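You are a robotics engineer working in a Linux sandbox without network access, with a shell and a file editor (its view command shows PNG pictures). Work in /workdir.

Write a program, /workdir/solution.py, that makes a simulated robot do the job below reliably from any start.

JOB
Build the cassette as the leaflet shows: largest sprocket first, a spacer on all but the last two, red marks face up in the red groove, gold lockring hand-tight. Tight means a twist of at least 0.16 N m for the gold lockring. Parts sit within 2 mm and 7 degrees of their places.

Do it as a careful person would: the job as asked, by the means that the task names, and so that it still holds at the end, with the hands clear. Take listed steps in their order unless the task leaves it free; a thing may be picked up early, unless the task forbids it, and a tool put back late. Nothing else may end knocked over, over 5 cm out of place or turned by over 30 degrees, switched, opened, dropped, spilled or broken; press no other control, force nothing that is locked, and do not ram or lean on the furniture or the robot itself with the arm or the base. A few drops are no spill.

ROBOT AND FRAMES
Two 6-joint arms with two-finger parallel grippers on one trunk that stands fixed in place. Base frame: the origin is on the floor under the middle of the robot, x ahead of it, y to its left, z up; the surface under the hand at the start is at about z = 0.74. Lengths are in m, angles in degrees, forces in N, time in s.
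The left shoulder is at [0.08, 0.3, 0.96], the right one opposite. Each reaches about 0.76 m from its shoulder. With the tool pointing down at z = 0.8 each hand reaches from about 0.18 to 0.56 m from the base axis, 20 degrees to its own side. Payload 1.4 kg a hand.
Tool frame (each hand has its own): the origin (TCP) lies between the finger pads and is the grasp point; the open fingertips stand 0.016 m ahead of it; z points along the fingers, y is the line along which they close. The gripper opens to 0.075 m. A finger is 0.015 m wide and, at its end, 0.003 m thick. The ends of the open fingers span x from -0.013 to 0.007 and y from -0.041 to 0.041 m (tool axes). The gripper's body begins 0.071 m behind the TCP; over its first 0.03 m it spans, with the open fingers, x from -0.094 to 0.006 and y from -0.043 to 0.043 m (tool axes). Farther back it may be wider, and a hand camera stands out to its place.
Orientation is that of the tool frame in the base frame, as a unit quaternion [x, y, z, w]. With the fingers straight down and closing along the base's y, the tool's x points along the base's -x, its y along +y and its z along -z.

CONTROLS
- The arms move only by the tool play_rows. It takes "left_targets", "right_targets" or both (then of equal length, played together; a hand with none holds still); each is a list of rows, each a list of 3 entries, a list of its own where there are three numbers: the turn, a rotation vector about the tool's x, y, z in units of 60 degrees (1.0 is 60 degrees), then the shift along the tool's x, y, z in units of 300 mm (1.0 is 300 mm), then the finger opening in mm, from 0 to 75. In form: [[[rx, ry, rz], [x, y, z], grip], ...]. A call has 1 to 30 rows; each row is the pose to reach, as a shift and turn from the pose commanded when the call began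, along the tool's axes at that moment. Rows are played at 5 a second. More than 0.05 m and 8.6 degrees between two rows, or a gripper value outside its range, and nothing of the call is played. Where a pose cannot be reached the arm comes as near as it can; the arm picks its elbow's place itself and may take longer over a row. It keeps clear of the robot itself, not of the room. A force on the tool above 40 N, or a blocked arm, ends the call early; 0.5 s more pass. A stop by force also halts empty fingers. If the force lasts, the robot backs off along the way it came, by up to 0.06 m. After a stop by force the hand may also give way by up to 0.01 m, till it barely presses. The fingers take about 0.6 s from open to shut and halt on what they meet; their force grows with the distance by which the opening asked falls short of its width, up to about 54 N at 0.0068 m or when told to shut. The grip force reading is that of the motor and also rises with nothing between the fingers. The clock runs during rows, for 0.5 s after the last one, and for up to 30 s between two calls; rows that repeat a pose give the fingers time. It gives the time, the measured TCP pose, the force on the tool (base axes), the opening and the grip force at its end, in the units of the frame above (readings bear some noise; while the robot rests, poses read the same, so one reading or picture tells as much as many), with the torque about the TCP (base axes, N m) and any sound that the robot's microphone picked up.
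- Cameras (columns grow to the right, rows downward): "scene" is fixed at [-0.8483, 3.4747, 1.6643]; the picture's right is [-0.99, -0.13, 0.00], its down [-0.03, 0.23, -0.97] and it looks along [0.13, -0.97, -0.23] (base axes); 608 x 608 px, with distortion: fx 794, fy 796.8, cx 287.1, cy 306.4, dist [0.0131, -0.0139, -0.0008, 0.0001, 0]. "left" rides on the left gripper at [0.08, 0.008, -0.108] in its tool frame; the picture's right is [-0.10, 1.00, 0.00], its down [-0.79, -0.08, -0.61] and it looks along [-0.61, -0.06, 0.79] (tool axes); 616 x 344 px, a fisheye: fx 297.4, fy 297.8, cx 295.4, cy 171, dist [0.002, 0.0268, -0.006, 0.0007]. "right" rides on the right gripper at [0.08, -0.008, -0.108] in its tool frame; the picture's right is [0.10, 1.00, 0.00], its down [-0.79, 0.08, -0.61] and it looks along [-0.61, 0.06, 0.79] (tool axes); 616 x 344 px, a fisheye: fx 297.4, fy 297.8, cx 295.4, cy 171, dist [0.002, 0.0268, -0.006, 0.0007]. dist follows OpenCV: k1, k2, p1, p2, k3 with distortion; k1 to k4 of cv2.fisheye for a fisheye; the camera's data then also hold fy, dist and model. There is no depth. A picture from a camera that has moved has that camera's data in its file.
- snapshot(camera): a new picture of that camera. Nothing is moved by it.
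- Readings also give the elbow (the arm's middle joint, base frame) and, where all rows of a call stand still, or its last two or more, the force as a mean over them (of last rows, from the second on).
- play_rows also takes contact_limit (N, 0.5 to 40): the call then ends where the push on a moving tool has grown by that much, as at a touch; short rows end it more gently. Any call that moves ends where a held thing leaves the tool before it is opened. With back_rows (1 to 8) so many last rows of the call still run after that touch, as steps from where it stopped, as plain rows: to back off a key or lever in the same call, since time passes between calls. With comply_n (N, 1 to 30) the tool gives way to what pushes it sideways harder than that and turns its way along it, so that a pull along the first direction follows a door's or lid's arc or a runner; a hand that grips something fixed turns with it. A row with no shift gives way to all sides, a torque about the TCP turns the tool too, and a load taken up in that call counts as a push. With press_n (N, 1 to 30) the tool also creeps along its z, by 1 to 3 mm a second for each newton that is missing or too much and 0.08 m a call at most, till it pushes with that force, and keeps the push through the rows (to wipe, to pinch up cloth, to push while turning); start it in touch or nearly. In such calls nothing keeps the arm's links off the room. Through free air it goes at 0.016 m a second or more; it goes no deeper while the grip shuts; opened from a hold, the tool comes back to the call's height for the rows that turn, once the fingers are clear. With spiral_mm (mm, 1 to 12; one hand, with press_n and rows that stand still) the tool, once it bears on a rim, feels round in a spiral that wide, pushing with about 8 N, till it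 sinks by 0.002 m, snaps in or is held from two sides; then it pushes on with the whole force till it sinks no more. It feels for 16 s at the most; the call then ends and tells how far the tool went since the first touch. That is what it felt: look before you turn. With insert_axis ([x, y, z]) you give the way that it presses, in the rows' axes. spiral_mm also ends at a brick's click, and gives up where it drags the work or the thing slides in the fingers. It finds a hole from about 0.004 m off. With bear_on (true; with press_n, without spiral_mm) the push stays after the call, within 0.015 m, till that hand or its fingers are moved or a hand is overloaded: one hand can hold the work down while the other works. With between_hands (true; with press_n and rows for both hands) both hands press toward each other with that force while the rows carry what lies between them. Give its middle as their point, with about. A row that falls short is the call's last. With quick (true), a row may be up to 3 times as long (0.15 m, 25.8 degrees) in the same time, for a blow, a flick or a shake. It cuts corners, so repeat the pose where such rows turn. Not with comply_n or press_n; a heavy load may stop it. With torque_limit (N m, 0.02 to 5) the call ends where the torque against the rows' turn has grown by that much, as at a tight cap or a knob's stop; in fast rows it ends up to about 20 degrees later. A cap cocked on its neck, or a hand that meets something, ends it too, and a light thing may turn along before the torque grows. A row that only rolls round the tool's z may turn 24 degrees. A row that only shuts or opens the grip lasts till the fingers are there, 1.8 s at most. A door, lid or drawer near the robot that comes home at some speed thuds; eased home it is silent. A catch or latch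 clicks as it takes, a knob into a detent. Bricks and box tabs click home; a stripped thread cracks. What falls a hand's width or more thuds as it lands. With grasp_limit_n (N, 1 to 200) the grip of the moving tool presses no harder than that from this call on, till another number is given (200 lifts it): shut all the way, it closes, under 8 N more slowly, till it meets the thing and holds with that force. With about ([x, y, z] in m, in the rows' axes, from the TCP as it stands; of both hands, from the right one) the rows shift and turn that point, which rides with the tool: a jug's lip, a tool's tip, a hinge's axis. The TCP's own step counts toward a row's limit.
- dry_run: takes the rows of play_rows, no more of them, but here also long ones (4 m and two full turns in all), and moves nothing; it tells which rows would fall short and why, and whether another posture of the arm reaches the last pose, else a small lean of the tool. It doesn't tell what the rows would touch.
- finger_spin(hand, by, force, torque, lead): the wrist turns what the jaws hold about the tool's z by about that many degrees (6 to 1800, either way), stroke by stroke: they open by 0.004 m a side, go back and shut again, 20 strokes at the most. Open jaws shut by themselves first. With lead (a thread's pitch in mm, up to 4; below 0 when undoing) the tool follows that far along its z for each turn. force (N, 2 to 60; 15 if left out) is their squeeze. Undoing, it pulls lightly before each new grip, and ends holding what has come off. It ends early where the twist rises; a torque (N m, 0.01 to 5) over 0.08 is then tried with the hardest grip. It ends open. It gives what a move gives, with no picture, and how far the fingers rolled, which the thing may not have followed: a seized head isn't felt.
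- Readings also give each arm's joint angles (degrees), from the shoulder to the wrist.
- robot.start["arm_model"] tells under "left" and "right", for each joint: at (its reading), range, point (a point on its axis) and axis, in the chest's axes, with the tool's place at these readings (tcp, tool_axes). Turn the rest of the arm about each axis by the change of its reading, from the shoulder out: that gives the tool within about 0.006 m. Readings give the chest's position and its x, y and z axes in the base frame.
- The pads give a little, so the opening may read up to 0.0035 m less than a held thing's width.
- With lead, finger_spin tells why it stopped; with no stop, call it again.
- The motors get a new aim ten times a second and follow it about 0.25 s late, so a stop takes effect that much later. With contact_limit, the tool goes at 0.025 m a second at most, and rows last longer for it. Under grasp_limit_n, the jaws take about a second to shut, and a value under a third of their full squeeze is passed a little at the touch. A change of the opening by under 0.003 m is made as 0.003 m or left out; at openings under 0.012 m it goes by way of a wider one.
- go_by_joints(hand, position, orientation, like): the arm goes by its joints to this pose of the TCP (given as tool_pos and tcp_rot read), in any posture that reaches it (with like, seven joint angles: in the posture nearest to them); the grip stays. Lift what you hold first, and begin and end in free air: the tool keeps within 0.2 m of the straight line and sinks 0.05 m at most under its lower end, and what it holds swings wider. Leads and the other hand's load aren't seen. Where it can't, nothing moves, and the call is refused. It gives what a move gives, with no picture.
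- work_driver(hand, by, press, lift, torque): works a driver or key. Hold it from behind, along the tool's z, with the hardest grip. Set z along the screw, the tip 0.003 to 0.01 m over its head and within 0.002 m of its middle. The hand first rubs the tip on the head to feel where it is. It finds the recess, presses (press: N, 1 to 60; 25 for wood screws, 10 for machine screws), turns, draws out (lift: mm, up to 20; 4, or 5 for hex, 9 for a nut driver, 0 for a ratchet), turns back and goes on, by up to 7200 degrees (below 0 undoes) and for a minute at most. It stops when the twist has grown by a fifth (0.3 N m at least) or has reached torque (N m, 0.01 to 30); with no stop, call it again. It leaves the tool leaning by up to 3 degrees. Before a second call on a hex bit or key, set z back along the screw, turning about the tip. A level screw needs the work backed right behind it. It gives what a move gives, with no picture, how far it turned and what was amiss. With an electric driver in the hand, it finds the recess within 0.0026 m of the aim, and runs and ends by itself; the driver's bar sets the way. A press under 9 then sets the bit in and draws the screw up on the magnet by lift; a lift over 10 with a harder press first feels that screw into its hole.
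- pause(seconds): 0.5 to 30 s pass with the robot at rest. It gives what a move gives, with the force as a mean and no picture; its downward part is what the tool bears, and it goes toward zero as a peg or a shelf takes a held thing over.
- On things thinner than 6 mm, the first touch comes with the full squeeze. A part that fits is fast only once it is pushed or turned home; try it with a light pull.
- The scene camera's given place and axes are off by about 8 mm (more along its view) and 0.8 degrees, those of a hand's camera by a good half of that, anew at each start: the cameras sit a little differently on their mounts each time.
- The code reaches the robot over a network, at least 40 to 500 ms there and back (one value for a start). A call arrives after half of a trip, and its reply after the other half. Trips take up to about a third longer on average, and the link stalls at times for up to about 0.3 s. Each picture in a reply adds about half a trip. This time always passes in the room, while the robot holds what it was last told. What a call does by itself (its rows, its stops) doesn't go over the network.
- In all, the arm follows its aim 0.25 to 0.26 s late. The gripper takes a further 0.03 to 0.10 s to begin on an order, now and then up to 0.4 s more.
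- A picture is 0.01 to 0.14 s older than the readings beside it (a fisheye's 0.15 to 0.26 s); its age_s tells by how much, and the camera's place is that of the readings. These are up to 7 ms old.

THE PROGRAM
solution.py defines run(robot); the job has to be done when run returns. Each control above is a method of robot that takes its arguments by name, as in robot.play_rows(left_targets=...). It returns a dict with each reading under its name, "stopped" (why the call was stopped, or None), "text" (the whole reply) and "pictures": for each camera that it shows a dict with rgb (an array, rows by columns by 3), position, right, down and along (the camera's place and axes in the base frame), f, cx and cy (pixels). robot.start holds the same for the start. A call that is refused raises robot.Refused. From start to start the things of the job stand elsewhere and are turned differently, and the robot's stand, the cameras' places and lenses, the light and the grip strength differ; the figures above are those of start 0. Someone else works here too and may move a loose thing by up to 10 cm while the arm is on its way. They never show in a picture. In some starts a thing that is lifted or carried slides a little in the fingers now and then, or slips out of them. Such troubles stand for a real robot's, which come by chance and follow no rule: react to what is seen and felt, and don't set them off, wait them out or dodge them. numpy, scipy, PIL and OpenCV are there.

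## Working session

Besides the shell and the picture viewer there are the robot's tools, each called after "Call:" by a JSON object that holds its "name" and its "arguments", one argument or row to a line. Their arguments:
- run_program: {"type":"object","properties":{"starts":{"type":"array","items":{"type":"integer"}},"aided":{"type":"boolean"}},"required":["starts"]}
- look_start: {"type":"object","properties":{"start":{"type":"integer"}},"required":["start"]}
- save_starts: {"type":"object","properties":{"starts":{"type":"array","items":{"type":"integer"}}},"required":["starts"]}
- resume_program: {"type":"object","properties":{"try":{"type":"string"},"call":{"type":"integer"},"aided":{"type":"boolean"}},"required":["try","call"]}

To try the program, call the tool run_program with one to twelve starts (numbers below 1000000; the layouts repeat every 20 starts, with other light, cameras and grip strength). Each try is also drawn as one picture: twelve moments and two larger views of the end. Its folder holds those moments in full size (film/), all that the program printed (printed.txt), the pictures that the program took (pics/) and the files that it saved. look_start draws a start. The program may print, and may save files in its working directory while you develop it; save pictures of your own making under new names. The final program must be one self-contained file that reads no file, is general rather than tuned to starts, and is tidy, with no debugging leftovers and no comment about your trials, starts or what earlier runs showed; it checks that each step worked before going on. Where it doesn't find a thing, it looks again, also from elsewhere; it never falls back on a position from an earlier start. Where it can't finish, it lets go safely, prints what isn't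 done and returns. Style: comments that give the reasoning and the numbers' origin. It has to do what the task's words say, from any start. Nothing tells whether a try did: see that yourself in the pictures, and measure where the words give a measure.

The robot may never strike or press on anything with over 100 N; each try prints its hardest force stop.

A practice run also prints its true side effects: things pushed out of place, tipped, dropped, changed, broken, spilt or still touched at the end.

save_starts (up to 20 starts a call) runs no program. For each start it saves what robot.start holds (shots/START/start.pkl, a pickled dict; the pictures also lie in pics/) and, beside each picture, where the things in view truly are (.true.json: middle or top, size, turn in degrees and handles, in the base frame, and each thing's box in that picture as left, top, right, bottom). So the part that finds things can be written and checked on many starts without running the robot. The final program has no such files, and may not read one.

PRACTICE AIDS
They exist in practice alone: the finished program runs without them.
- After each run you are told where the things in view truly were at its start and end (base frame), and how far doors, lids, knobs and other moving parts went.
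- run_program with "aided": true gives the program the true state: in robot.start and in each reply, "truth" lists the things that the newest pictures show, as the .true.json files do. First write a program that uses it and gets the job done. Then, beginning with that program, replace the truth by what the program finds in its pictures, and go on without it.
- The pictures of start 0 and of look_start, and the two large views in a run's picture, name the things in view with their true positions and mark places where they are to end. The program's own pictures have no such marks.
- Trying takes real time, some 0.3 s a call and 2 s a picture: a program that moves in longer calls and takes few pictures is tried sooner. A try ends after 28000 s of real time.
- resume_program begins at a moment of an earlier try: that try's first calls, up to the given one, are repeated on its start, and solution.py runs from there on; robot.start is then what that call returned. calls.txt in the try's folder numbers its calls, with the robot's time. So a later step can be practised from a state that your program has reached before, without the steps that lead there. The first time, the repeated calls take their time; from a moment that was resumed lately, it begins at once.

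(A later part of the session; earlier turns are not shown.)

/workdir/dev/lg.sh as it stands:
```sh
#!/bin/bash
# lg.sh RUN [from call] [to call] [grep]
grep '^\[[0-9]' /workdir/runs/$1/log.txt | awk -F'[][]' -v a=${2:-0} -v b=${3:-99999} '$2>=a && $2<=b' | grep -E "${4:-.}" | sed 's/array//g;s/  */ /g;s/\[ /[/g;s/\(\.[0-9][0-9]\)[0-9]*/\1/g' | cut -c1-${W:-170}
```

Call:
{"name": "run_program", "arguments": {
  "starts": [103,104,105,106,107,108,109,110,111,112,113,114],
  "aided": false
}}

```text
start 103: the program ran to its end; ended at 1559 s after 616 calls; force stops 0; side effects: none; picture: runs/033_start103/film.png
truly, at the start (base frame, m): thirty-two-tooth sprocket middle [0.536, 0.215, 0.822], turned -90.0 degrees; cassette spacer middle [0.346, 0.092, 0.763], turned -90.0 degrees; twenty-eight-tooth sprocket middle [0.516, -0.275, 0.814], turned -90.0 degrees; cassette spacer middle [0.421, 0.092, 0.763], turned -90.0 degrees; twenty-four-tooth sprocket middle [0.466, 0.215, 0.806], turned -90.0 degrees; cassette spacer middle [0.496, 0.092, 0.763], turned -90.0 degrees; twenty-one-tooth sprocket middle [0.436, -0.275, 0.8], turned -90.0 degrees; cassette spacer middle [0.346, -0.152, 0.763], turned -90.0 degrees; eighteen-tooth sprocket middle [0.401, 0.214, 0.795], turned -90.0 degrees; cassette spacer middle [0.421, -0.152, 0.763], turned -90.0 degrees; sixteen-tooth sprocket middle [0.361, -0.277, 0.791], turned -90.0 degrees; cassette spacer middle [0.496, -0.152, 0.763], turned -90.0 degrees; fourteen-tooth sprocket middle [0.341, 0.213, 0.787], turned -90.0 degrees; twelve-tooth sprocket middle [0.356, 0.012, 0.764], turned -90.0 degrees; gold lockring middle [0.356, -0.072, 0.764], turned -90.0 degrees; red t-shirt middle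 [0.458, -0.576, 0.77], its own corners (two of the hem, then the upper outer ends) [[0.551, -0.503, 0.743], [0.414, -0.539, 0.742], [0.418, -0.559, 0.754], [0.541, -0.587, 0.741]], the middle of its top edge [0.398, -0.611, 0.745], 19% lying open
truly, at the end (base frame, m): thirty-two-tooth sprocket middle [0.502, -0.029, 0.885], turned 90.0 degrees; twenty-eight-tooth sprocket middle [0.502, -0.029, 0.89], turned 90.0 degrees; twenty-four-tooth sprocket middle [0.502, -0.029, 0.894], turned 90.0 degrees; twenty-one-tooth sprocket middle [0.502, -0.029, 0.899], turned 90.0 degrees; eighteen-tooth sprocket middle [0.502, -0.029, 0.904], turned 90.0 degrees; sixteen-tooth sprocket middle [0.502, -0.029, 0.908], turned 90.0 degrees; fourteen-tooth sprocket middle [0.502, -0.029, 0.913], turned 90.0 degrees; twelve-tooth sprocket middle [0.502, -0.029, 0.916], turned 90.0 degrees; gold lockring middle [0.502, -0.029, 0.918], turned -172.0 degrees; red t-shirt middle [0.458, -0.576, 0.77], its own corners (two of the hem, then the upper outer ends) [[0.551, -0.503, 0.743], [0.414, -0.539, 0.742], [0.418, -0.559, 0.754], [0.541, -0.587, 0.741]], the middle of its top edge [0.398, -0.611, 0.745], 19% lying open; hub stand middle [0.502, -0.029, 0.835], turned -90.0 degrees; cassette parts board middle [0.446, -0.03, 0.758], turned -90.0 degrees
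The cassette is built and its lockring is tight.
calls 616 real 3482 cpu 32

start 104: the program ran to its end; ended at 1793 s after 726 calls; force stops 0; side effects: none; picture: runs/033_start104/film.png
truly, at the start (base frame, m): thirty-two-tooth sprocket middle [0.636, 0.265, 0.822], turned -90.0 degrees; cassette spacer middle [0.446, 0.142, 0.763], turned -90.0 degrees; twenty-eight-tooth sprocket middle [0.616, -0.225, 0.814], turned -90.0 degrees; cassette spacer middle [0.521, 0.142, 0.763], turned -90.0 degrees; twenty-four-tooth sprocket middle [0.566, 0.265, 0.806], turned -90.0 degrees; cassette spacer middle [0.596, 0.142, 0.763], turned -90.0 degrees; twenty-one-tooth sprocket middle [0.536, -0.225, 0.8], turned -90.0 degrees; cassette spacer middle [0.446, -0.102, 0.763], turned -90.0 degrees; eighteen-tooth sprocket middle [0.501, 0.264, 0.795], turned -90.0 degrees; cassette spacer middle [0.521, -0.102, 0.763], turned -90.0 degrees; sixteen-tooth sprocket middle [0.461, -0.227, 0.791], turned -90.0 degrees; cassette spacer middle [0.596, -0.102, 0.763], turned -90.0 degrees; fourteen-tooth sprocket middle [0.441, 0.263, 0.787], turned -90.0 degrees; twelve-tooth sprocket middle [0.456, 0.062, 0.764], turned -90.0 degrees; gold lockring middle [0.456, -0.022, 0.764], turned -90.0 degrees; red t-shirt middle [0.558, -0.526, 0.77], its own corners (two of the hem, then the upper outer ends) [[0.651, -0.453, 0.743], [0.514, -0.489, 0.742], [0.518, -0.509, 0.754], [0.641, -0.537, 0.741]], the middle of its top edge [0.498, -0.561, 0.745], 19% lying open
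truly, at the end (base frame, m): thirty-two-tooth sprocket middle [0.594, 0.02, 0.885], turned 90.0 degrees; twenty-eight-tooth sprocket middle [0.594, 0.02, 0.89], turned 90.0 degrees; twenty-four-tooth sprocket middle [0.594, 0.019, 0.894], turned 90.0 degrees; twenty-one-tooth sprocket middle [0.594, 0.02, 0.899], turned 90.0 degrees; eighteen-tooth sprocket middle [0.594, 0.02, 0.904], turned 90.0 degrees; sixteen-tooth sprocket middle [0.594, 0.02, 0.908], turned 90.0 degrees; fourteen-tooth sprocket middle [0.594, 0.02, 0.913], turned 90.0 degrees; twelve-tooth sprocket middle [0.594, 0.02, 0.916], turned 90.0 degrees; gold lockring middle [0.594, 0.02, 0.918], turned 172.0 degrees; red t-shirt middle [0.558, -0.526, 0.77], its own corners (two of the hem, then the upper outer ends) [[0.651, -0.453, 0.743], [0.514, -0.489, 0.742], [0.518, -0.509, 0.754], [0.641, -0.537, 0.741]], the middle of its top edge [0.498, -0.561, 0.745], 19% lying open
The cassette is built and its lockring is tight.
calls 726 real 4476 cpu 35

start 105: the program ran to its end; ended at 1849 s after 691 calls; force stops 0; side effects: none; picture: runs/033_start105/film.png
truly, at the start (base frame, m): thirty-two-tooth sprocket middle [0.536, 0.265, 0.822], turned -90.0 degrees; cassette spacer middle [0.346, 0.142, 0.763], turned -90.0 degrees; twenty-eight-tooth sprocket middle [0.516, -0.225, 0.814], turned -90.0 degrees; cassette spacer middle [0.421, 0.142, 0.763], turned -90.0 degrees; twenty-four-tooth sprocket middle [0.466, 0.265, 0.806], turned -90.0 degrees; cassette spacer middle [0.496, 0.142, 0.763], turned -90.0 degrees; twenty-one-tooth sprocket middle [0.436, -0.225, 0.8], turned -90.0 degrees; cassette spacer middle [0.346, -0.102, 0.763], turned -90.0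 degrees; eighteen-tooth sprocket middle [0.401, 0.264, 0.795], turned -90.0 degrees; cassette spacer middle [0.421, -0.102, 0.763], turned -90.0 degrees; sixteen-tooth sprocket middle [0.361, -0.227, 0.791], turned -90.0 degrees; cassette spacer middle [0.496, -0.102, 0.763], turned -90.0 degrees; fourteen-tooth sprocket middle [0.341, 0.263, 0.787], turned -90.0 degrees; twelve-tooth sprocket middle [0.356, 0.062, 0.764], turned -90.0 degrees; gold lockring middle [0.356, -0.022, 0.764], turned -90.0 degrees; red t-shirt middle [0.458, -0.526, 0.77], its own corners (two of the hem, then the upper outer ends) [[0.551, -0.453, 0.743], [0.414, -0.489, 0.742], [0.418, -0.509, 0.754], [0.541, -0.537, 0.741]], the middle of its top edge [0.398, -0.561, 0.745], 19% lying open
truly, at the end (base frame, m): thirty-two-tooth sprocket middle [0.501, 0.02, 0.885], turned 90.0 degrees; twenty-eight-tooth sprocket middle [0.501, 0.02, 0.89], turned 90.0 degrees; twenty-four-tooth sprocket middle [0.501, 0.02, 0.894], turned 90.0 degrees; twenty-one-tooth sprocket middle [0.501, 0.02, 0.899], turned 90.0 degrees; cassette spacer middle [0.501, 0.02, 0.892], turned -88.0 degrees; eighteen-tooth sprocket middle [0.501, 0.02, 0.904], turned 90.0 degrees; sixteen-tooth sprocket middle [0.501, 0.02, 0.908], turned 90.0 degrees; cassette spacer middle [0.501, 0.02, 0.911], turned -130.0 degrees; fourteen-tooth sprocket middle [0.501, 0.02, 0.913], turned 90.0 degrees; twelve-tooth sprocket middle [0.501, 0.02, 0.916], turned 90.0 degrees; gold lockring middle [0.501, 0.02, 0.918], turned 170.0 degrees; red t-shirt middle [0.458, -0.526, 0.77], its own corners (two of the hem, then the upper outer ends) [[0.551, -0.453, 0.743], [0.414, -0.489, 0.742], [0.418, -0.509, 0.754], [0.541, -0.537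, 0.741]], the middle of its top edge [0.398, -0.561, 0.745], 19% lying open; hub stand middle [0.501, 0.02, 0.835], turned -90.0 degrees; cassette parts board middle [0.446, 0.02, 0.758], turned -90.0 degrees
The cassette is built and its lockring is tight.
calls 691 real 4442 cpu 34

start 106: the program ran to its end; ended at 1676 s after 672 calls; force stops 0; side effects: none; picture: runs/033_start106/film.png
truly, at the start (base frame, m): thirty-two-tooth sprocket middle [0.586, 0.215, 0.822], turned -90.0 degrees; cassette spacer middle [0.396, 0.092, 0.763], turned -90.0 degrees; twenty-eight-tooth sprocket middle [0.566, -0.275, 0.814], turned -90.0 degrees; cassette spacer middle [0.471, 0.092, 0.763], turned -90.0 degrees; twenty-four-tooth sprocket middle [0.516, 0.215, 0.806], turned -90.0 degrees; cassette spacer middle [0.546, 0.092, 0.763], turned -90.0 degrees; twenty-one-tooth sprocket middle [0.486, -0.275, 0.8], turned -90.0 degrees; cassette spacer middle [0.396, -0.152, 0.763], turned -90.0 degrees; eighteen-tooth sprocket middle [0.451, 0.214, 0.795], turned -90.0 degrees; cassette spacer middle [0.471, -0.152, 0.763], turned -90.0 degrees; sixteen-tooth sprocket middle [0.411, -0.277, 0.791], turned -90.0 degrees; cassette spacer middle [0.546, -0.152, 0.763], turned -90.0 degrees; fourteen-tooth sprocket middle [0.391, 0.213, 0.787], turned -90.0 degrees; twelve-tooth sprocket middle [0.406, 0.012, 0.764], turned -90.0 degrees; gold lockring middle [0.406, -0.072, 0.764], turned -90.0 degrees; red t-shirt middle [0.508, -0.576, 0.77], its own corners (two of the hem, then the upper outer ends) [[0.601, -0.503, 0.743], [0.464, -0.539, 0.742], [0.468, -0.559, 0.754], [0.591, -0.587, 0.741]], the middle of its top edge [0.448, -0.611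, 0.745], 19% lying open
truly, at the end (base frame, m): thirty-two-tooth sprocket middle [0.541, -0.03, 0.885], turned 90.0 degrees; twenty-eight-tooth sprocket middle [0.541, -0.03, 0.89], turned 90.0 degrees; twenty-four-tooth sprocket middle [0.541, -0.03, 0.894], turned 90.0 degrees; twenty-one-tooth sprocket middle [0.541, -0.03, 0.899], turned 90.0 degrees; eighteen-tooth sprocket middle [0.541, -0.03, 0.904], turned 90.0 degrees; sixteen-tooth sprocket middle [0.541, -0.03, 0.908], turned 90.0 degrees; cassette spacer middle [0.541, -0.03, 0.911], turned -125.0 degrees; fourteen-tooth sprocket middle [0.541, -0.03, 0.913], turned 90.0 degrees; twelve-tooth sprocket middle [0.541, -0.03, 0.916], turned 90.0 degrees; gold lockring middle [0.541, -0.03, 0.918], turned -166.0 degrees; red t-shirt middle [0.508, -0.576, 0.77], its own corners (two of the hem, then the upper outer ends) [[0.601, -0.503, 0.743], [0.464, -0.539, 0.742], [0.468, -0.559, 0.754], [0.591, -0.587, 0.741]], the middle of its top edge [0.448, -0.611, 0.745], 19% lying open; hub stand middle [0.541, -0.03, 0.835], turned -90.0 degrees; cassette parts board middle [0.487, -0.03, 0.758], turned -90.0 degrees
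The cassette is built and its lockring is tight.
calls 672 real 4603 cpu 34

start 107: the program ran to its end; ended at 1593 s after 619 calls; force stops 0; side effects: none; picture: runs/033_start107/film.png
truly, at the start (base frame, m): thirty-two-tooth sprocket middle [0.536, 0.215, 0.822], turned -90.0 degrees; cassette spacer middle [0.346, 0.092, 0.763], turned -90.0 degrees; twenty-eight-tooth sprocket middle [0.516, -0.275, 0.814], turned -90.0 degrees; cassette spacer middle [0.421, 0.092, 0.763], turned -90.0 degrees; twenty-four-tooth sprocket middle [0.466, 0.215, 0.806], turned -90.0 degrees; cassette spacer middle [0.496, 0.092, 0.763], turned -90.0 degrees; twenty-one-tooth sprocket middle [0.436, -0.275, 0.8], turned -90.0 degrees; cassette spacer middle [0.346, -0.152, 0.763], turned -90.0 degrees; eighteen-tooth sprocket middle [0.401, 0.214, 0.795], turned -90.0 degrees; cassette spacer middle [0.421, -0.152, 0.763], turned -90.0 degrees; sixteen-tooth sprocket middle [0.361, -0.277, 0.791], turned -90.0 degrees; cassette spacer middle [0.496, -0.152, 0.763], turned -90.0 degrees; fourteen-tooth sprocket middle [0.341, 0.213, 0.787], turned -90.0 degrees; twelve-tooth sprocket middle [0.356, 0.012, 0.764], turned -90.0 degrees; gold lockring middle [0.356, -0.072, 0.764], turned -90.0 degrees; red t-shirt middle [0.458, -0.576, 0.77], its own corners (two of the hem, then the upper outer ends) [[0.551, -0.503, 0.743], [0.414, -0.539, 0.742], [0.418, -0.559, 0.754], [0.541, -0.587, 0.741]], the middle of its top edge [0.398, -0.611, 0.745], 19% lying open
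truly, at the end (base frame, m): thirty-two-tooth sprocket middle [0.502, -0.03, 0.885], turned 90.0 degrees; twenty-eight-tooth sprocket middle [0.501, -0.03, 0.89], turned 90.0 degrees; twenty-four-tooth sprocket middle [0.501, -0.03, 0.894], turned 90.0 degrees; twenty-one-tooth sprocket middle [0.501, -0.03, 0.899], turned 90.0 degrees; eighteen-tooth sprocket middle [0.501, -0.03, 0.904], turned 90.0 degrees; sixteen-tooth sprocket middle [0.501, -0.03, 0.908], turned 90.0 degrees; cassette spacer middle [0.501, -0.03, 0.911], turned -130.0 degrees; fourteen-tooth sprocket middle [0.501, -0.03, 0.913], turned 90.0 degrees; twelve-tooth sprocket middle [0.501, -0.03, 0.916], turned 90.0 degrees; gold lockring middle [0.502, -0.03, 0.918], turned -177.0 degrees; red t-shirt middle [0.458, -0.576, 0.77], its own corners (two of the hem, then the upper outer ends) [[0.551, -0.503, 0.743], [0.414, -0.539, 0.742], [0.418, -0.559, 0.754], [0.541, -0.587, 0.741]], the middle of its top edge [0.398, -0.611, 0.745], 19% lying open; hub stand middle [0.502, -0.03, 0.835], turned -90.0 degrees; cassette parts board middle [0.446, -0.03, 0.758], turned -90.0 degrees
The cassette is built and its lockring is tight.
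calls 619 real 3367 cpu 35

start 108: the program ran to its end; ended at 1668 s after 637 calls; force stops 0; side effects: none; picture: runs/033_start108/film.png
truly, at the start (base frame, m): thirty-two-tooth sprocket middle [0.536, 0.265, 0.822], turned -90.0 degrees; cassette spacer middle [0.346, 0.142, 0.763], turned -90.0 degrees; twenty-eight-tooth sprocket middle [0.516, -0.225, 0.814], turned -90.0 degrees; cassette spacer middle [0.421, 0.142, 0.763], turned -90.0 degrees; twenty-four-tooth sprocket middle [0.466, 0.265, 0.806], turned -90.0 degrees; cassette spacer middle [0.496, 0.142, 0.763], turned -90.0 degrees; twenty-one-tooth sprocket middle [0.436, -0.225, 0.8], turned -90.0 degrees; cassette spacer middle [0.346, -0.102, 0.763], turned -90.0 degrees; eighteen-tooth sprocket middle [0.401, 0.264, 0.795], turned -90.0 degrees; cassette spacer middle [0.421, -0.102, 0.763], turned -90.0 degrees; sixteen-tooth sprocket middle [0.361, -0.227, 0.791], turned -90.0 degrees; cassette spacer middle [0.496, -0.102, 0.763], turned -90.0 degrees; fourteen-tooth sprocket middle [0.341, 0.263, 0.787], turned -90.0 degrees; twelve-tooth sprocket middle [0.356, 0.062, 0.764], turned -90.0 degrees; gold lockring middle [0.356, -0.022, 0.764], turned -90.0 degrees; red t-shirt middle [0.458, -0.526, 0.77], its own corners (two of the hem, then the upper outer ends) [[0.551, -0.453, 0.743], [0.414, -0.489, 0.742], [0.418, -0.509, 0.754], [0.541, -0.537, 0.741]], the middle of its top edge [0.398, -0.561, 0.745], 19% lying open
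truly, at the end (base frame, m): thirty-two-tooth sprocket middle [0.501, 0.02, 0.885], turned 90.0 degrees; twenty-eight-tooth sprocket middle [0.501, 0.02, 0.89], turned 90.0 degrees; twenty-four-tooth sprocket middle [0.502, 0.02, 0.894], turned 90.0 degrees; twenty-one-tooth sprocket middle [0.501, 0.02, 0.899], turned 90.0 degrees; eighteen-tooth sprocket middle [0.502, 0.02, 0.904], turned 90.0 degrees; sixteen-tooth sprocket middle [0.501, 0.02, 0.908], turned 90.0 degrees; cassette spacer middle [0.501, 0.02, 0.911], turned -135.0 degrees; fourteen-tooth sprocket middle [0.501, 0.02, 0.913], turned 90.0 degrees; twelve-tooth sprocket middle [0.501, 0.02, 0.916], turned 90.0 degrees; gold lockring middle [0.502, 0.02, 0.918], turned 173.0 degrees; red t-shirt middle [0.458, -0.526, 0.77], its own corners (two of the hem, then the upper outer ends) [[0.551, -0.453, 0.743], [0.414, -0.489, 0.742], [0.418, -0.509, 0.754], [0.541, -0.537, 0.741]], the middle of its top edge [0.398, -0.561, 0.745], 19% lying open; hub stand middle [0.502, 0.02, 0.835], turned -90.0 degrees; cassette parts board middle [0.446, 0.02, 0.758], turned -90.0 degrees
Trying again: the left hand was stopped on its way: stopped in row 6 (left hand): the held thing left the tool; the commanded pose is now the measured one.
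The cassette is built and its lockring is tight.
calls 637 real 3587 cpu 41

start 109: the program ran to its end; ended at 1946 s after 674 calls; force stops 0; side effects: none; picture: runs/033_start109/film.png
truly, at the start (base frame, m): thirty-two-tooth sprocket middle [0.586, 0.215, 0.822], turned -90.0 degrees; cassette spacer middle [0.396, 0.092, 0.763], turned -90.0 degrees; twenty-eight-tooth sprocket middle [0.566, -0.275, 0.814], turned -90.0 degrees; cassette spacer middle [0.471, 0.092, 0.763], turned -90.0 degrees; twenty-four-tooth sprocket middle [0.516, 0.215, 0.806], turned -90.0 degrees; cassette spacer middle [0.546, 0.092, 0.763], turned -90.0 degrees; twenty-one-tooth sprocket middle [0.486, -0.275, 0.8], turned -90.0 degrees; cassette spacer middle [0.396, -0.152, 0.763], turned -90.0 degrees; eighteen-tooth sprocket middle [0.451, 0.214, 0.795], turned -90.0 degrees; cassette spacer middle [0.471, -0.152, 0.763], turned -90.0 degrees; sixteen-tooth sprocket middle [0.411, -0.277, 0.791], turned -90.0 degrees; cassette spacer middle [0.546, -0.152, 0.763], turned -90.0 degrees; fourteen-tooth sprocket middle [0.391, 0.213, 0.787], turned -90.0 degrees; twelve-tooth sprocket middle [0.406, 0.012, 0.764], turned -90.0 degrees; gold lockring middle [0.406, -0.072, 0.764], turned -90.0 degrees; red t-shirt middle [0.508, -0.576, 0.77], its own corners (two of the hem, then the upper outer ends) [[0.601, -0.503, 0.743], [0.464, -0.539, 0.742], [0.468, -0.559, 0.754], [0.591, -0.587, 0.741]], the middle of its top edge [0.448, -0.611, 0.745], 19% lying open
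truly, at the end (base frame, m): thirty-two-tooth sprocket middle [0.539, -0.03, 0.885], turned 90.0 degrees; twenty-eight-tooth sprocket middle [0.539, -0.03, 0.89], turned 90.0 degrees; twenty-four-tooth sprocket middle [0.539, -0.029, 0.894], turned 90.0 degrees; twenty-one-tooth sprocket middle [0.539, -0.029, 0.899], turned 90.0 degrees; eighteen-tooth sprocket middle [0.539, -0.029, 0.904], turned 90.0 degrees; sixteen-tooth sprocket middle [0.538, -0.029, 0.908], turned 89.0 degrees; fourteen-tooth sprocket middle [0.538, -0.03, 0.913], turned 89.0 degrees; twelve-tooth sprocket middle [0.538, -0.03, 0.916], turned 89.0 degrees; gold lockring middle [0.539, -0.03, 0.918], turned 170.0 degrees; red t-shirt middle [0.508, -0.576, 0.77], its own corners (two of the hem, then the upper outer ends) [[0.601, -0.503, 0.743], [0.464, -0.539, 0.742], [0.468, -0.559, 0.754], [0.591, -0.587, 0.741]], the middle of its top edge [0.448, -0.611, 0.745], 19% lying open; hub stand middle [0.539, -0.03, 0.835], turned -91.0 degrees; cassette parts board middle [0.485, -0.029, 0.758], turned -90.0 degrees
The cassette is built and its lockring is tight.
calls 674 real 4440 cpu 34

start 110: the program ran to its end; ended at 1568 s after 630 calls; force stops 0; side effects: none; picture: runs/033_start110/film.png
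truly, at the start (base frame, m): thirty-two-tooth sprocket middle [0.536, 0.215, 0.822], turned -90.0 degrees; cassette spacer middle [0.346, 0.092, 0.763], turned -90.0 degrees; twenty-eight-tooth sprocket middle [0.516, -0.275, 0.814], turned -90.0 degrees; cassette spacer middle [0.421, 0.092, 0.763], turned -90.0 degrees; twenty-four-tooth sprocket middle [0.466, 0.215, 0.806], turned -90.0 degrees; cassette spacer middle [0.496, 0.092, 0.763], turned -90.0 degrees; twenty-one-tooth sprocket middle [0.436, -0.275, 0.8], turned -90.0 degrees; cassette spacer middle [0.346, -0.152, 0.763], turned -90.0 degrees; eighteen-tooth sprocket middle [0.401, 0.214, 0.795], turned -90.0 degrees; cassette spacer middle [0.421, -0.152, 0.763], turned -90.0 degrees; sixteen-tooth sprocket middle [0.361, -0.277, 0.791], turned -90.0 degrees; cassette spacer middle [0.496, -0.152, 0.763], turned -90.0 degrees; fourteen-tooth sprocket middle [0.341, 0.213, 0.787], turned -90.0 degrees; twelve-tooth sprocket middle [0.356, 0.012, 0.764], turned -90.0 degrees; gold lockring middle [0.356, -0.072, 0.764], turned -90.0 degrees; hub stand middle [0.501, -0.03, 0.835], turned -90.0 degrees
truly, at the end (base frame, m): thirty-two-tooth sprocket middle [0.501, -0.03, 0.885], turned 90.0 degrees; twenty-eight-tooth sprocket middle [0.501, -0.03, 0.89], turned 90.0 degrees; twenty-four-tooth sprocket middle [0.502, -0.03, 0.894], turned 90.0 degrees; twenty-one-tooth sprocket middle [0.501, -0.03, 0.899], turned 90.0 degrees; eighteen-tooth sprocket middle [0.502, -0.03, 0.904], turned 90.0 degrees; sixteen-tooth sprocket middle [0.501, -0.03, 0.908], turned 90.0 degrees; cassette spacer middle [0.501, -0.03, 0.911], turned -140.0 degrees; fourteen-tooth sprocket middle [0.501, -0.03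, 0.913], turned 90.0 degrees; twelve-tooth sprocket middle [0.501, -0.03, 0.916], turned 90.0 degrees; gold lockring middle [0.501, -0.03, 0.918], turned -168.0 degrees; red t-shirt middle [0.458, -0.576, 0.77], its own corners (two of the hem, then the upper outer ends) [[0.551, -0.503, 0.743], [0.414, -0.539, 0.742], [0.418, -0.559, 0.754], [0.541, -0.587, 0.741]], the middle of its top edge [0.398, -0.611, 0.745], 19% lying open; hub stand middle [0.501, -0.03, 0.835], turned -90.0 degrees; cassette parts board middle [0.446, -0.03, 0.758], turned -90.0 degrees
The cassette is built and its lockring is tight.
calls 630 real 3380 cpu 33

start 111: the program ran to its end; ended at 2633 s after 997 calls; force stops 0; side effects: none; picture: runs/033_start111/film.png
truly, at the start (base frame, m): thirty-two-tooth sprocket middle [0.586, 0.215, 0.822], turned -90.0 degrees; cassette spacer middle [0.396, 0.092, 0.763], turned -90.0 degrees; twenty-eight-tooth sprocket middle [0.566, -0.275, 0.814], turned -90.0 degrees; cassette spacer middle [0.471, 0.092, 0.763], turned -90.0 degrees; twenty-four-tooth sprocket middle [0.516, 0.215, 0.806], turned -90.0 degrees; cassette spacer middle [0.546, 0.092, 0.763], turned -90.0 degrees; twenty-one-tooth sprocket middle [0.486, -0.275, 0.8], turned -90.0 degrees; cassette spacer middle [0.396, -0.152, 0.763], turned -90.0 degrees; eighteen-tooth sprocket middle [0.451, 0.214, 0.795], turned -90.0 degrees; cassette spacer middle [0.471, -0.152, 0.763], turned -90.0 degrees; sixteen-tooth sprocket middle [0.411, -0.277, 0.791], turned -90.0 degrees; cassette spacer middle [0.546, -0.152, 0.763], turned -90.0 degrees; fourteen-tooth sprocket middle [0.391, 0.213, 0.787], turned -90.0 degrees; twelve-tooth sprocket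 middle [0.406, 0.012, 0.764], turned -90.0 degrees; gold lockring middle [0.406, -0.072, 0.764], turned -90.0 degrees; red t-shirt middle [0.508, -0.576, 0.77], its own corners (two of the hem, then the upper outer ends) [[0.601, -0.503, 0.743], [0.464, -0.539, 0.742], [0.468, -0.559, 0.754], [0.591, -0.587, 0.741]], the middle of its top edge [0.448, -0.611, 0.745], 19% lying open
truly, at the end (base frame, m): thirty-two-tooth sprocket middle [0.542, -0.028, 0.885], turned 90.0 degrees; twenty-eight-tooth sprocket middle [0.542, -0.028, 0.89], turned 90.0 degrees; twenty-four-tooth sprocket middle [0.542, -0.028, 0.894], turned 90.0 degrees; twenty-one-tooth sprocket middle [0.542, -0.028, 0.899], turned 90.0 degrees; eighteen-tooth sprocket middle [0.542, -0.028, 0.904], turned 90.0 degrees; sixteen-tooth sprocket middle [0.542, -0.028, 0.908], turned 91.0 degrees; cassette spacer middle [0.542, -0.028, 0.911], turned -134.0 degrees; fourteen-tooth sprocket middle [0.541, -0.028, 0.913], turned 90.0 degrees; twelve-tooth sprocket middle [0.541, -0.028, 0.916], turned 90.0 degrees; gold lockring middle [0.542, -0.028, 0.918], turned -162.0 degrees; red t-shirt middle [0.508, -0.576, 0.77], its own corners (two of the hem, then the upper outer ends) [[0.601, -0.503, 0.743], [0.464, -0.539, 0.742], [0.468, -0.559, 0.754], [0.591, -0.587, 0.741]], the middle of its top edge [0.448, -0.611, 0.745], 19% lying open; hub stand middle [0.542, -0.028, 0.835], turned -90.0 degrees; cassette parts board middle [0.487, -0.028, 0.758], turned -90.0 degrees
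Trying again: the 24-tooth sprocket isn't in the fingers.
Trying again: the 24-tooth sprocket isn't in its rack.
Trying again: the 24-tooth sprocket isn't where it was thought to be.
Trying again: the 24-tooth sprocket isn't where it was thought to be.
Trying again: the right hand can't reach [ 459. -159.  955.].
Trying again: the 24-tooth sprocket isn't where it was thought to be.
Trying again: the 24-tooth sprocket isn't seen on the stack.
Trying again: the 21-tooth sprocket isn't seen on the stack.
Trying again: the 16-tooth sprocket isn't seen on the stack.
Trying again: the lockring's flange isn't in the fingers.
The cassette is built and its lockring is tight.
calls 997 real 5993 cpu 86

start 112: the program ran to its end; ended at 2136 s after 827 calls; force stops 0; side effects: none; picture: runs/033_start112/film.png
truly, at the start (base frame, m): thirty-two-tooth sprocket middle [0.536, 0.215, 0.822], turned -90.0 degrees; cassette spacer middle [0.346, 0.092, 0.763], turned -90.0 degrees; twenty-eight-tooth sprocket middle [0.516, -0.275, 0.814], turned -90.0 degrees; cassette spacer middle [0.421, 0.092, 0.763], turned -90.0 degrees; twenty-four-tooth sprocket middle [0.466, 0.215, 0.806], turned -90.0 degrees; cassette spacer middle [0.496, 0.092, 0.763], turned -90.0 degrees; twenty-one-tooth sprocket middle [0.436, -0.275, 0.8], turned -90.0 degrees; cassette spacer middle [0.346, -0.152, 0.763], turned -90.0 degrees; eighteen-tooth sprocket middle [0.401, 0.214, 0.795], turned -90.0 degrees; cassette spacer middle [0.421, -0.152, 0.763], turned -90.0 degrees; sixteen-tooth sprocket middle [0.361, -0.277, 0.791], turned -90.0 degrees; cassette spacer middle [0.496, -0.152, 0.763], turned -90.0 degrees; fourteen-tooth sprocket middle [0.341, 0.213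, 0.787], turned -90.0 degrees; twelve-tooth sprocket middle [0.356, 0.012, 0.764], turned -90.0 degrees; gold lockring middle [0.356, -0.072, 0.764], turned -90.0 degrees; red t-shirt middle [0.458, -0.576, 0.77], its own corners (two of the hem, then the upper outer ends) [[0.551, -0.503, 0.743], [0.414, -0.539, 0.742], [0.418, -0.559, 0.754], [0.541, -0.587, 0.741]], the middle of its top edge [0.398, -0.611, 0.745], 19% lying open
truly, at the end (base frame, m): thirty-two-tooth sprocket middle [0.502, -0.03, 0.885], turned 90.0 degrees; twenty-eight-tooth sprocket middle [0.501, -0.03, 0.89], turned 90.0 degrees; twenty-four-tooth sprocket middle [0.501, -0.03, 0.894], turned 90.0 degrees; twenty-one-tooth sprocket middle [0.501, -0.03, 0.899], turned 90.0 degrees; eighteen-tooth sprocket middle [0.501, -0.03, 0.904], turned 90.0 degrees; sixteen-tooth sprocket middle [0.501, -0.03, 0.908], turned 90.0 degrees; fourteen-tooth sprocket middle [0.502, -0.03, 0.913], turned 90.0 degrees; twelve-tooth sprocket middle [0.502, -0.03, 0.916], turned 90.0 degrees; gold lockring middle [0.502, -0.03, 0.918], turned -177.0 degrees; red t-shirt middle [0.458, -0.576, 0.77], its own corners (two of the hem, then the upper outer ends) [[0.551, -0.503, 0.743], [0.414, -0.539, 0.742], [0.418, -0.559, 0.754], [0.541, -0.587, 0.741]], the middle of its top edge [0.398, -0.611, 0.745], 19% lying open; hub stand middle [0.502, -0.03, 0.835], turned -90.0 degrees; cassette parts board middle [0.446, -0.03, 0.758], turned -90.0 degrees
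Trying again: the left hand was stopped on its way: stopped in row 11 (right hand): the held thing left the tool; the commanded pose is now the measured one.
Trying again: the spacer isn't seen in the fingers.
Trying again: the right hand came down on something.
Trying again: the spacer isn't in the fingers.
Trying again: the spacer isn't in the fingers.
Trying again: the spacer isn't in the fingers.
Trying again: the spacer isn't in the fingers.
The cassette is built and its lockring is tight.
calls 827 real 4499 cpu 114

start 113: the program ran to its end; ended at 1655 s after 578 calls; force stops 0; side effects: none; picture: runs/033_start113/film.png
truly, at the start (base frame, m): thirty-two-tooth sprocket middle [0.536, 0.215, 0.822], turned -90.0 degrees; cassette spacer middle [0.346, 0.092, 0.763], turned -90.0 degrees; twenty-eight-tooth sprocket middle [0.516, -0.275, 0.814], turned -90.0 degrees; cassette spacer middle [0.421, 0.092, 0.763], turned -90.0 degrees; twenty-four-tooth sprocket middle [0.466, 0.215, 0.806], turned -90.0 degrees; cassette spacer middle [0.496, 0.092, 0.763], turned -90.0 degrees; twenty-one-tooth sprocket middle [0.436, -0.275, 0.8], turned -90.0 degrees; cassette spacer middle [0.346, -0.152, 0.763], turned -90.0 degrees; eighteen-tooth sprocket middle [0.401, 0.214, 0.795], turned -90.0 degrees; cassette spacer middle [0.421, -0.152, 0.763], turned -90.0 degrees; sixteen-tooth sprocket middle [0.361, -0.277, 0.791], turned -90.0 degrees; cassette spacer middle [0.496, -0.152, 0.763], turned -90.0 degrees; fourteen-tooth sprocket middle [0.341, 0.213, 0.787], turned -90.0 degrees; twelve-tooth sprocket middle [0.356, 0.012, 0.764], turned -90.0 degrees; gold lockring middle [0.356, -0.072, 0.764], turned -90.0 degrees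; red t-shirt middle [0.458, -0.576, 0.77], its own corners (two of the hem, then the upper outer ends) [[0.551, -0.503, 0.743], [0.414, -0.539, 0.742], [0.418, -0.559, 0.754], [0.541, -0.587, 0.741]], the middle of its top edge [0.398, -0.611, 0.745], 19% lying open
truly, at the end (base frame, m): thirty-two-tooth sprocket middle [0.502, -0.029, 0.885], turned 90.0 degrees; twenty-eight-tooth sprocket middle [0.502, -0.029, 0.89], turned 90.0 degrees; twenty-four-tooth sprocket middle [0.502, -0.029, 0.894], turned 90.0 degrees; twenty-one-tooth sprocket middle [0.502, -0.029, 0.899], turned 90.0 degrees; eighteen-tooth sprocket middle [0.502, -0.029, 0.904], turned 90.0 degrees; sixteen-tooth sprocket middle [0.502, -0.029, 0.908], turned 90.0 degrees; cassette spacer middle [0.502, -0.029, 0.911], turned -125.0 degrees; fourteen-tooth sprocket middle [0.502, -0.029, 0.913], turned 90.0 degrees; twelve-tooth sprocket middle [0.502, -0.029, 0.916], turned 90.0 degrees; gold lockring middle [0.502, -0.029, 0.918], turned -164.0 degrees; red t-shirt middle [0.458, -0.576, 0.77], its own corners (two of the hem, then the upper outer ends) [[0.551, -0.503, 0.743], [0.414, -0.539, 0.742], [0.418, -0.559, 0.754], [0.541, -0.587, 0.741]], the middle of its top edge [0.398, -0.611, 0.745], 19% lying open; hub stand middle [0.502, -0.029, 0.835], turned -90.0 degrees; cassette parts board middle [0.446, -0.03, 0.758], turned -90.0 degrees
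The cassette is built and its lockring is tight.
calls 578 real 3721 cpu 35

start 114: the program ran to its end; ended at 1523 s after 606 calls; force stops 0; side effects: none; picture: runs/033_start114/film.png
truly, at the start (base frame, m): thirty-two-tooth sprocket middle [0.536, 0.215, 0.822], turned -90.0 degrees; cassette spacer middle [0.346, 0.092, 0.763], turned -90.0 degrees; twenty-eight-tooth sprocket middle [0.516, -0.275, 0.814], turned -90.0 degrees; cassette spacer middle [0.421, 0.092, 0.763], turned -90.0 degrees; twenty-four-tooth sprocket middle [0.466, 0.215, 0.806], turned -90.0 degrees; cassette spacer middle [0.496, 0.092, 0.763], turned -90.0 degrees; twenty-one-tooth sprocket middle [0.436, -0.275, 0.8], turned -90.0 degrees; cassette spacer middle [0.346, -0.152, 0.763], turned -90.0 degrees; eighteen-tooth sprocket middle [0.401, 0.214, 0.795], turned -90.0 degrees; cassette spacer middle [0.421, -0.152, 0.763], turned -90.0 degrees; sixteen-tooth sprocket middle [0.361, -0.277, 0.791], turned -90.0 degrees; cassette spacer middle [0.496, -0.152, 0.763], turned -90.0 degrees; fourteen-tooth sprocket middle [0.341, 0.213, 0.787], turned -90.0 degrees; twelve-tooth sprocket middle [0.356, 0.012, 0.764], turned -90.0 degrees; gold lockring middle [0.356, -0.072, 0.764], turned -90.0 degrees; red t-shirt middle [0.458, -0.576, 0.77], its own corners (two of the hem, then the upper outer ends) [[0.551, -0.503, 0.743], [0.414, -0.539, 0.742], [0.418, -0.559, 0.754], [0.541, -0.587, 0.741]], the middle of its top edge [0.398, -0.611, 0.745], 19% lying open
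truly, at the end (base frame, m): thirty-two-tooth sprocket middle [0.501, -0.03, 0.885], turned 90.0 degrees; twenty-eight-tooth sprocket middle [0.501, -0.03, 0.89], turned 90.0 degrees; twenty-four-tooth sprocket middle [0.502, -0.03, 0.894], turned 90.0 degrees; twenty-one-tooth sprocket middle [0.502, -0.03, 0.899], turned 90.0 degrees; eighteen-tooth sprocket middle [0.501, -0.03, 0.904], turned 90.0 degrees; sixteen-tooth sprocket middle [0.502, -0.03, 0.908], turned 90.0 degrees; fourteen-tooth sprocket middle [0.502, -0.03, 0.913], turned 89.0 degrees; twelve-tooth sprocket middle [0.502, -0.03, 0.916], turned 89.0 degrees; gold lockring middle [0.502, -0.03, 0.918], turned 176.0 degrees; red t-shirt middle [0.458, -0.576, 0.77], its own corners (two of the hem, then the upper outer ends) [[0.551, -0.503, 0.743], [0.414, -0.539, 0.742], [0.418, -0.559, 0.754], [0.541, -0.587, 0.741]], the middle of its top edge [0.398, -0.611, 0.745], 19% lying open; hub stand middle [0.502, -0.03, 0.835], turned -90.0 degrees; cassette parts board middle [0.446, -0.03, 0.758], turned -90.0 degrees
The cassette is built and its lockring is tight.
calls 606 real 3228 cpu 32
```

```bash
cd /workdir; cp -r src dev/old14; cp solution.py dev/solution_033.py
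for s in 103 104 105 106 107 108 109 110 111 112 113 114; do echo "== $s $(grep -c 'SEATED spacer' runs/033_start$s/log.txt) spacers: $(grep 'SEATED spacer' runs/033_start$s/log.txt | awk '{printf "%s ",$4}') | $(grep -E '^\[[0-9]+\] (twist|tight)' runs/033_start$s/log.txt | tail -3 | cut -d' ' -f2- | sed 's/  */ /g' | cut -c1-32 | tr '\n' ';') stops $(grep -c STOPPED runs/033_start$s/log.txt)"; done; W=190 dev/lg.sh 033_start111 0 9999 "TROUBLE|STOPPED|spotted|close|pick_up|approach|taken|hand_over|meeting|on top|SEATED [0-9]|STATE done"
```

```text
== 103 6 spacers: 0.47 0.42 0.4 0.43 0.29 0.39  | twist [0.03 0.28 0.34] [ 2.4 -1.;twist [0.03 0.16 0.58] [ 2. -1.2;tight True 1910; stops 1
== 104 6 spacers: 0.37 0.38 0.31 0.37 0.24 0.41  | twist [-0.09 0.16 0.54] [1.7 0.8;tight True 2039; stops 1
== 105 6 spacers: 0.31 0.35 0.29 0.38 0.29 0.39  | twist [0.01 0.03 0.32] [ 1.6 -0.;twist [0. 0.19 0.56] [ 2.9 -0.5 ;tight True 1975; stops 4
== 106 6 spacers: 0.47 0.36 0.34 0.42 0.3 0.38  | twist [0.03 0.07 0.24] [1.5 0.4 ;twist [ 0.03 -0.01 0.42] [ 1.8 -;tight True 1926; stops 1
== 107 6 spacers: 0.37 0.38 0.37 0.37 0.3 0.36  | twist [-0.04 0.33 0.51] [ 2.3 -0;tight True 1928; stops 1
== 108 6 spacers: 0.38 0.34 0.37 0.4 0.31 0.41  | twist [-0.07 0.17 0.6 ] [3.5 0.3;tight True 1980; stops 3
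== 109 6 spacers: 0.42 0.32 0.27 0.33 0.27 0.37  | twist [ 0. -0.07 0.58] [ 0.2 -1.;tight True 1817; stops 1
== 110 6 spacers: 0.44 0.37 0.28 0.38 0.26 0.32  | twist [0.03 0.01 0.22] [2.2 1.1 ;twist [0.03 0.08 0.46] [ 2.3 -0.;tight True 1921; stops 1
== 111 6 spacers: 0.47 0.46 0.36 0.53 0.31 0.45  | twist [0.02 0.02 0.22] [ 1.9 -1.;twist [0.01 0.04 0.41] [ 2.4 -0.;tight True 2006; stops 4
== 112 7 spacers: 0.41 0.43 0.29 0.39 0.28 1.11 0.4  | twist [0.07 0.12 0.35] [ 0.6 -0.;twist [0.06 0.1 0.5 ] [3.1 0.2 0;tight True 1902; stops 5
== 113 6 spacers: 0.42 0.37 0.37 0.39 0.37 0.39  | twist [-0.03 0.15 0.37] [ 0.9 -0;twist [-0.02 0.16 0.5 ] [ 1.7 -1;tight True 1916; stops 1
== 114 6 spacers: 0.55 0.41 0.44 0.42 0.34 0.43  | twist [0.03 0.21 0.45] [ 2.1 -0.;tight True 1878; stops 1
[115] STATE done0
[148] SEATED 32-tooth sprocket [0.09 -0.16 -1.08 0.49 -0.21 -0.1 ] 0.98 []
[148] STATE done1
[176] STATE done2
[202] SEATED 28-tooth sprocket [-0.61 -0.72 0.44 -3.35 -0.2 -0.23] 0.57 []
[202] STATE done3
[225] STATE done4
[233] TROUBLE the 24-tooth sprocket isn't in the fingers None
[245] TROUBLE the 24-tooth sprocket isn't in its rack None
[261] spotted 0.15 [-0.45 -0.03 0.89 367.51 152.51 778.38]
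[263] spotted 0.55 [-0.05 0.19 0.98 344.32 122.24 762.64]
[265] close 0.77 [-0.06 0.21 0.98 342.88 119.26 762.07] None
[267] pick_up 187 23 6 left True False 1.0 37 True [0.06 -0.21 -0.98] 90
[269] approach 0.74 [-0.84 -2.57 0.97 0.01 0.69 -0.08]
[273] taken 34.2 36.9 59.3 [-6.43 2.91 -5.26 0.64 0.93 0.07]
[274] meeting 1 0 5999 -inf
[274] meeting 4 12 3023 -21.19
[276] hand_over left True False -1.0 -15 [-0.82 0.54 0.2 378.83 -81.43 856.15] [0.82 -0.54 -0.2 ] [0.09 0.46 -0.88]
[278] approach 0.12 [-7.95 -1.69 8.15 -2.88 6.55 -1.95]
[278] TROUBLE the 24-tooth sprocket isn't where it was thought to be None
[280] meeting 1 0 5999 -inf
[280] meeting 4 12 2689 -22.60
[281] hand_over left True False -1.0 -15 [-0.36 0.87 0.33 371.96 -132.44 867.96] [0.36 -0.87 -0.33] [0.43 0.47 -0.77]
[283] approach 0.09 [-4.76 2.28 -1.59 5.77 -3.04 8.21]
[283] TROUBLE the 24-tooth sprocket isn't where it was thought to be None
[285] meeting 1 1 5999 -31.91
[286] hand_over left True False -1.0 0 [-0.98 0.21 0.05 363.82 -122.36 956.74] [0.98 -0.21 -0.05] [0.19 0.95 -0.25]
[286] TROUBLE the right hand can't reach [459. -159. 955.] None
[286] meeting 1 0 5999 -inf
[286] meeting 4 12 4746 -22.16
[287] hand_over left True False -1.0 -15 [-0.29 0.87 0.39 358.28 -153.53 864.99] [0.29 -0.87 -0.39] [0.39 0.48 -0.78]
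[289] approach 0.07 [-4.36 1.89 -0.26 8.21 4.61 8.79]
[289] TROUBLE the 24-tooth sprocket isn't where it was thought to be None
[301] spotted 0.8 [0.03 0.2 0.98 508.33 121.92 762.86]
[303] close 0.87 [0.02 0.21 0.98 507.38 124.21 762.14] None
[305] pick_up 109 29 9 left True False 1.0 37 True [-0.07 -0.41 -0.91] 78
[307] approach 0.8 [-2.03 -3.97 1.34 0.31 0.72 -0.44]
[311] taken 33.30 36.9 59.0 [1.05 -0.4 -2.29 -0.09 0.02 0.12]
[312] meeting 1 0 5999 -inf
[312] meeting 5 12 5555 -17.86
[314] hand_over left True False -1.0 60 [-0.98 0.14 0.13 400.37 -124.3 863.46] [0.99 0.06 -0.1 ] [0.03 0.8 -0.61]
[316] approach 0.51 [0.16 1.49 -5.91 0.55 0.23 -0.9 ]
[320] taken 1.3 1.8 58.7 [-0.41 0.91 0.9 0.16 0.12 -0.34]
[340] SEATED 24-tooth sprocket [-0.61 0.34 2.87 0.25 -0.09 0. ] 0.15 []
[340] TROUBLE the 24-tooth sprocket isn't seen on the stack None
[346] SEATED 24-tooth sprocket [-0.25 -0.17 -0.82 1.37 -0.39 0.08] 0.78 []
[346] STATE done5
[373] STATE done6
[397] SEATED 21-tooth sprocket [-0.7 -0.22 1.85 -0.13 -0.21 0.02] 0.3 []
[397] TROUBLE the 21-tooth sprocket isn't seen on the stack None
[403] SEATED 21-tooth sprocket [-0.43 0.04 -0.94 0.19 0.52 0.24] 0.74 []
[403] STATE done7
[427] STATE done8
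[452] SEATED 18-tooth sprocket [-0.12 -0.29 -1.41 0.07 -0.08 0.63] 0.71 []
[452] STATE done9
[479] STATE done10
[504] SEATED 16-tooth sprocket [-0.38 -0.37 1.9 -1.82 0.06 0.51] 0.38 []
[504] TROUBLE the 16-tooth sprocket isn't seen on the stack None
[510] SEATED 16-tooth sprocket [-0.46 -0.04 -1.81 1. -0.24 0.42] 0.72 []
[510] STATE done11
[540] STATE done12
[564] SEATED 14-tooth sprocket [-0.17 -0.51 -0.83 -0.7 -0.2 0.34] 0.62 []
[564] STATE done13
[588] SEATED 12-tooth sprocket [-1.56 0.41 -4.74 -0.44 0.53 0.48] 0.9 []
[588] STATE done14
[686] STOPPED stopped in row 4 (right hand): the held thing left the tool; the commanded pose is now the measured one time: 1816.8
[720] TROUBLE the lockring's flange isn't in the fingers
[787] STOPPED stopped in row 9 (right hand): the held thing left the tool; the commanded pose is now the measured one time: 2095.2
[854] STOPPED stopped in row 29 (right hand): the held thing left the tool; the commanded pose is now the measured one time: 2283.1
[937] STOPPED stopped in row 11 (right hand): the held thing left the tool; the commanded pose is now the measured one time: 2491.7
[956] STATE done15
```

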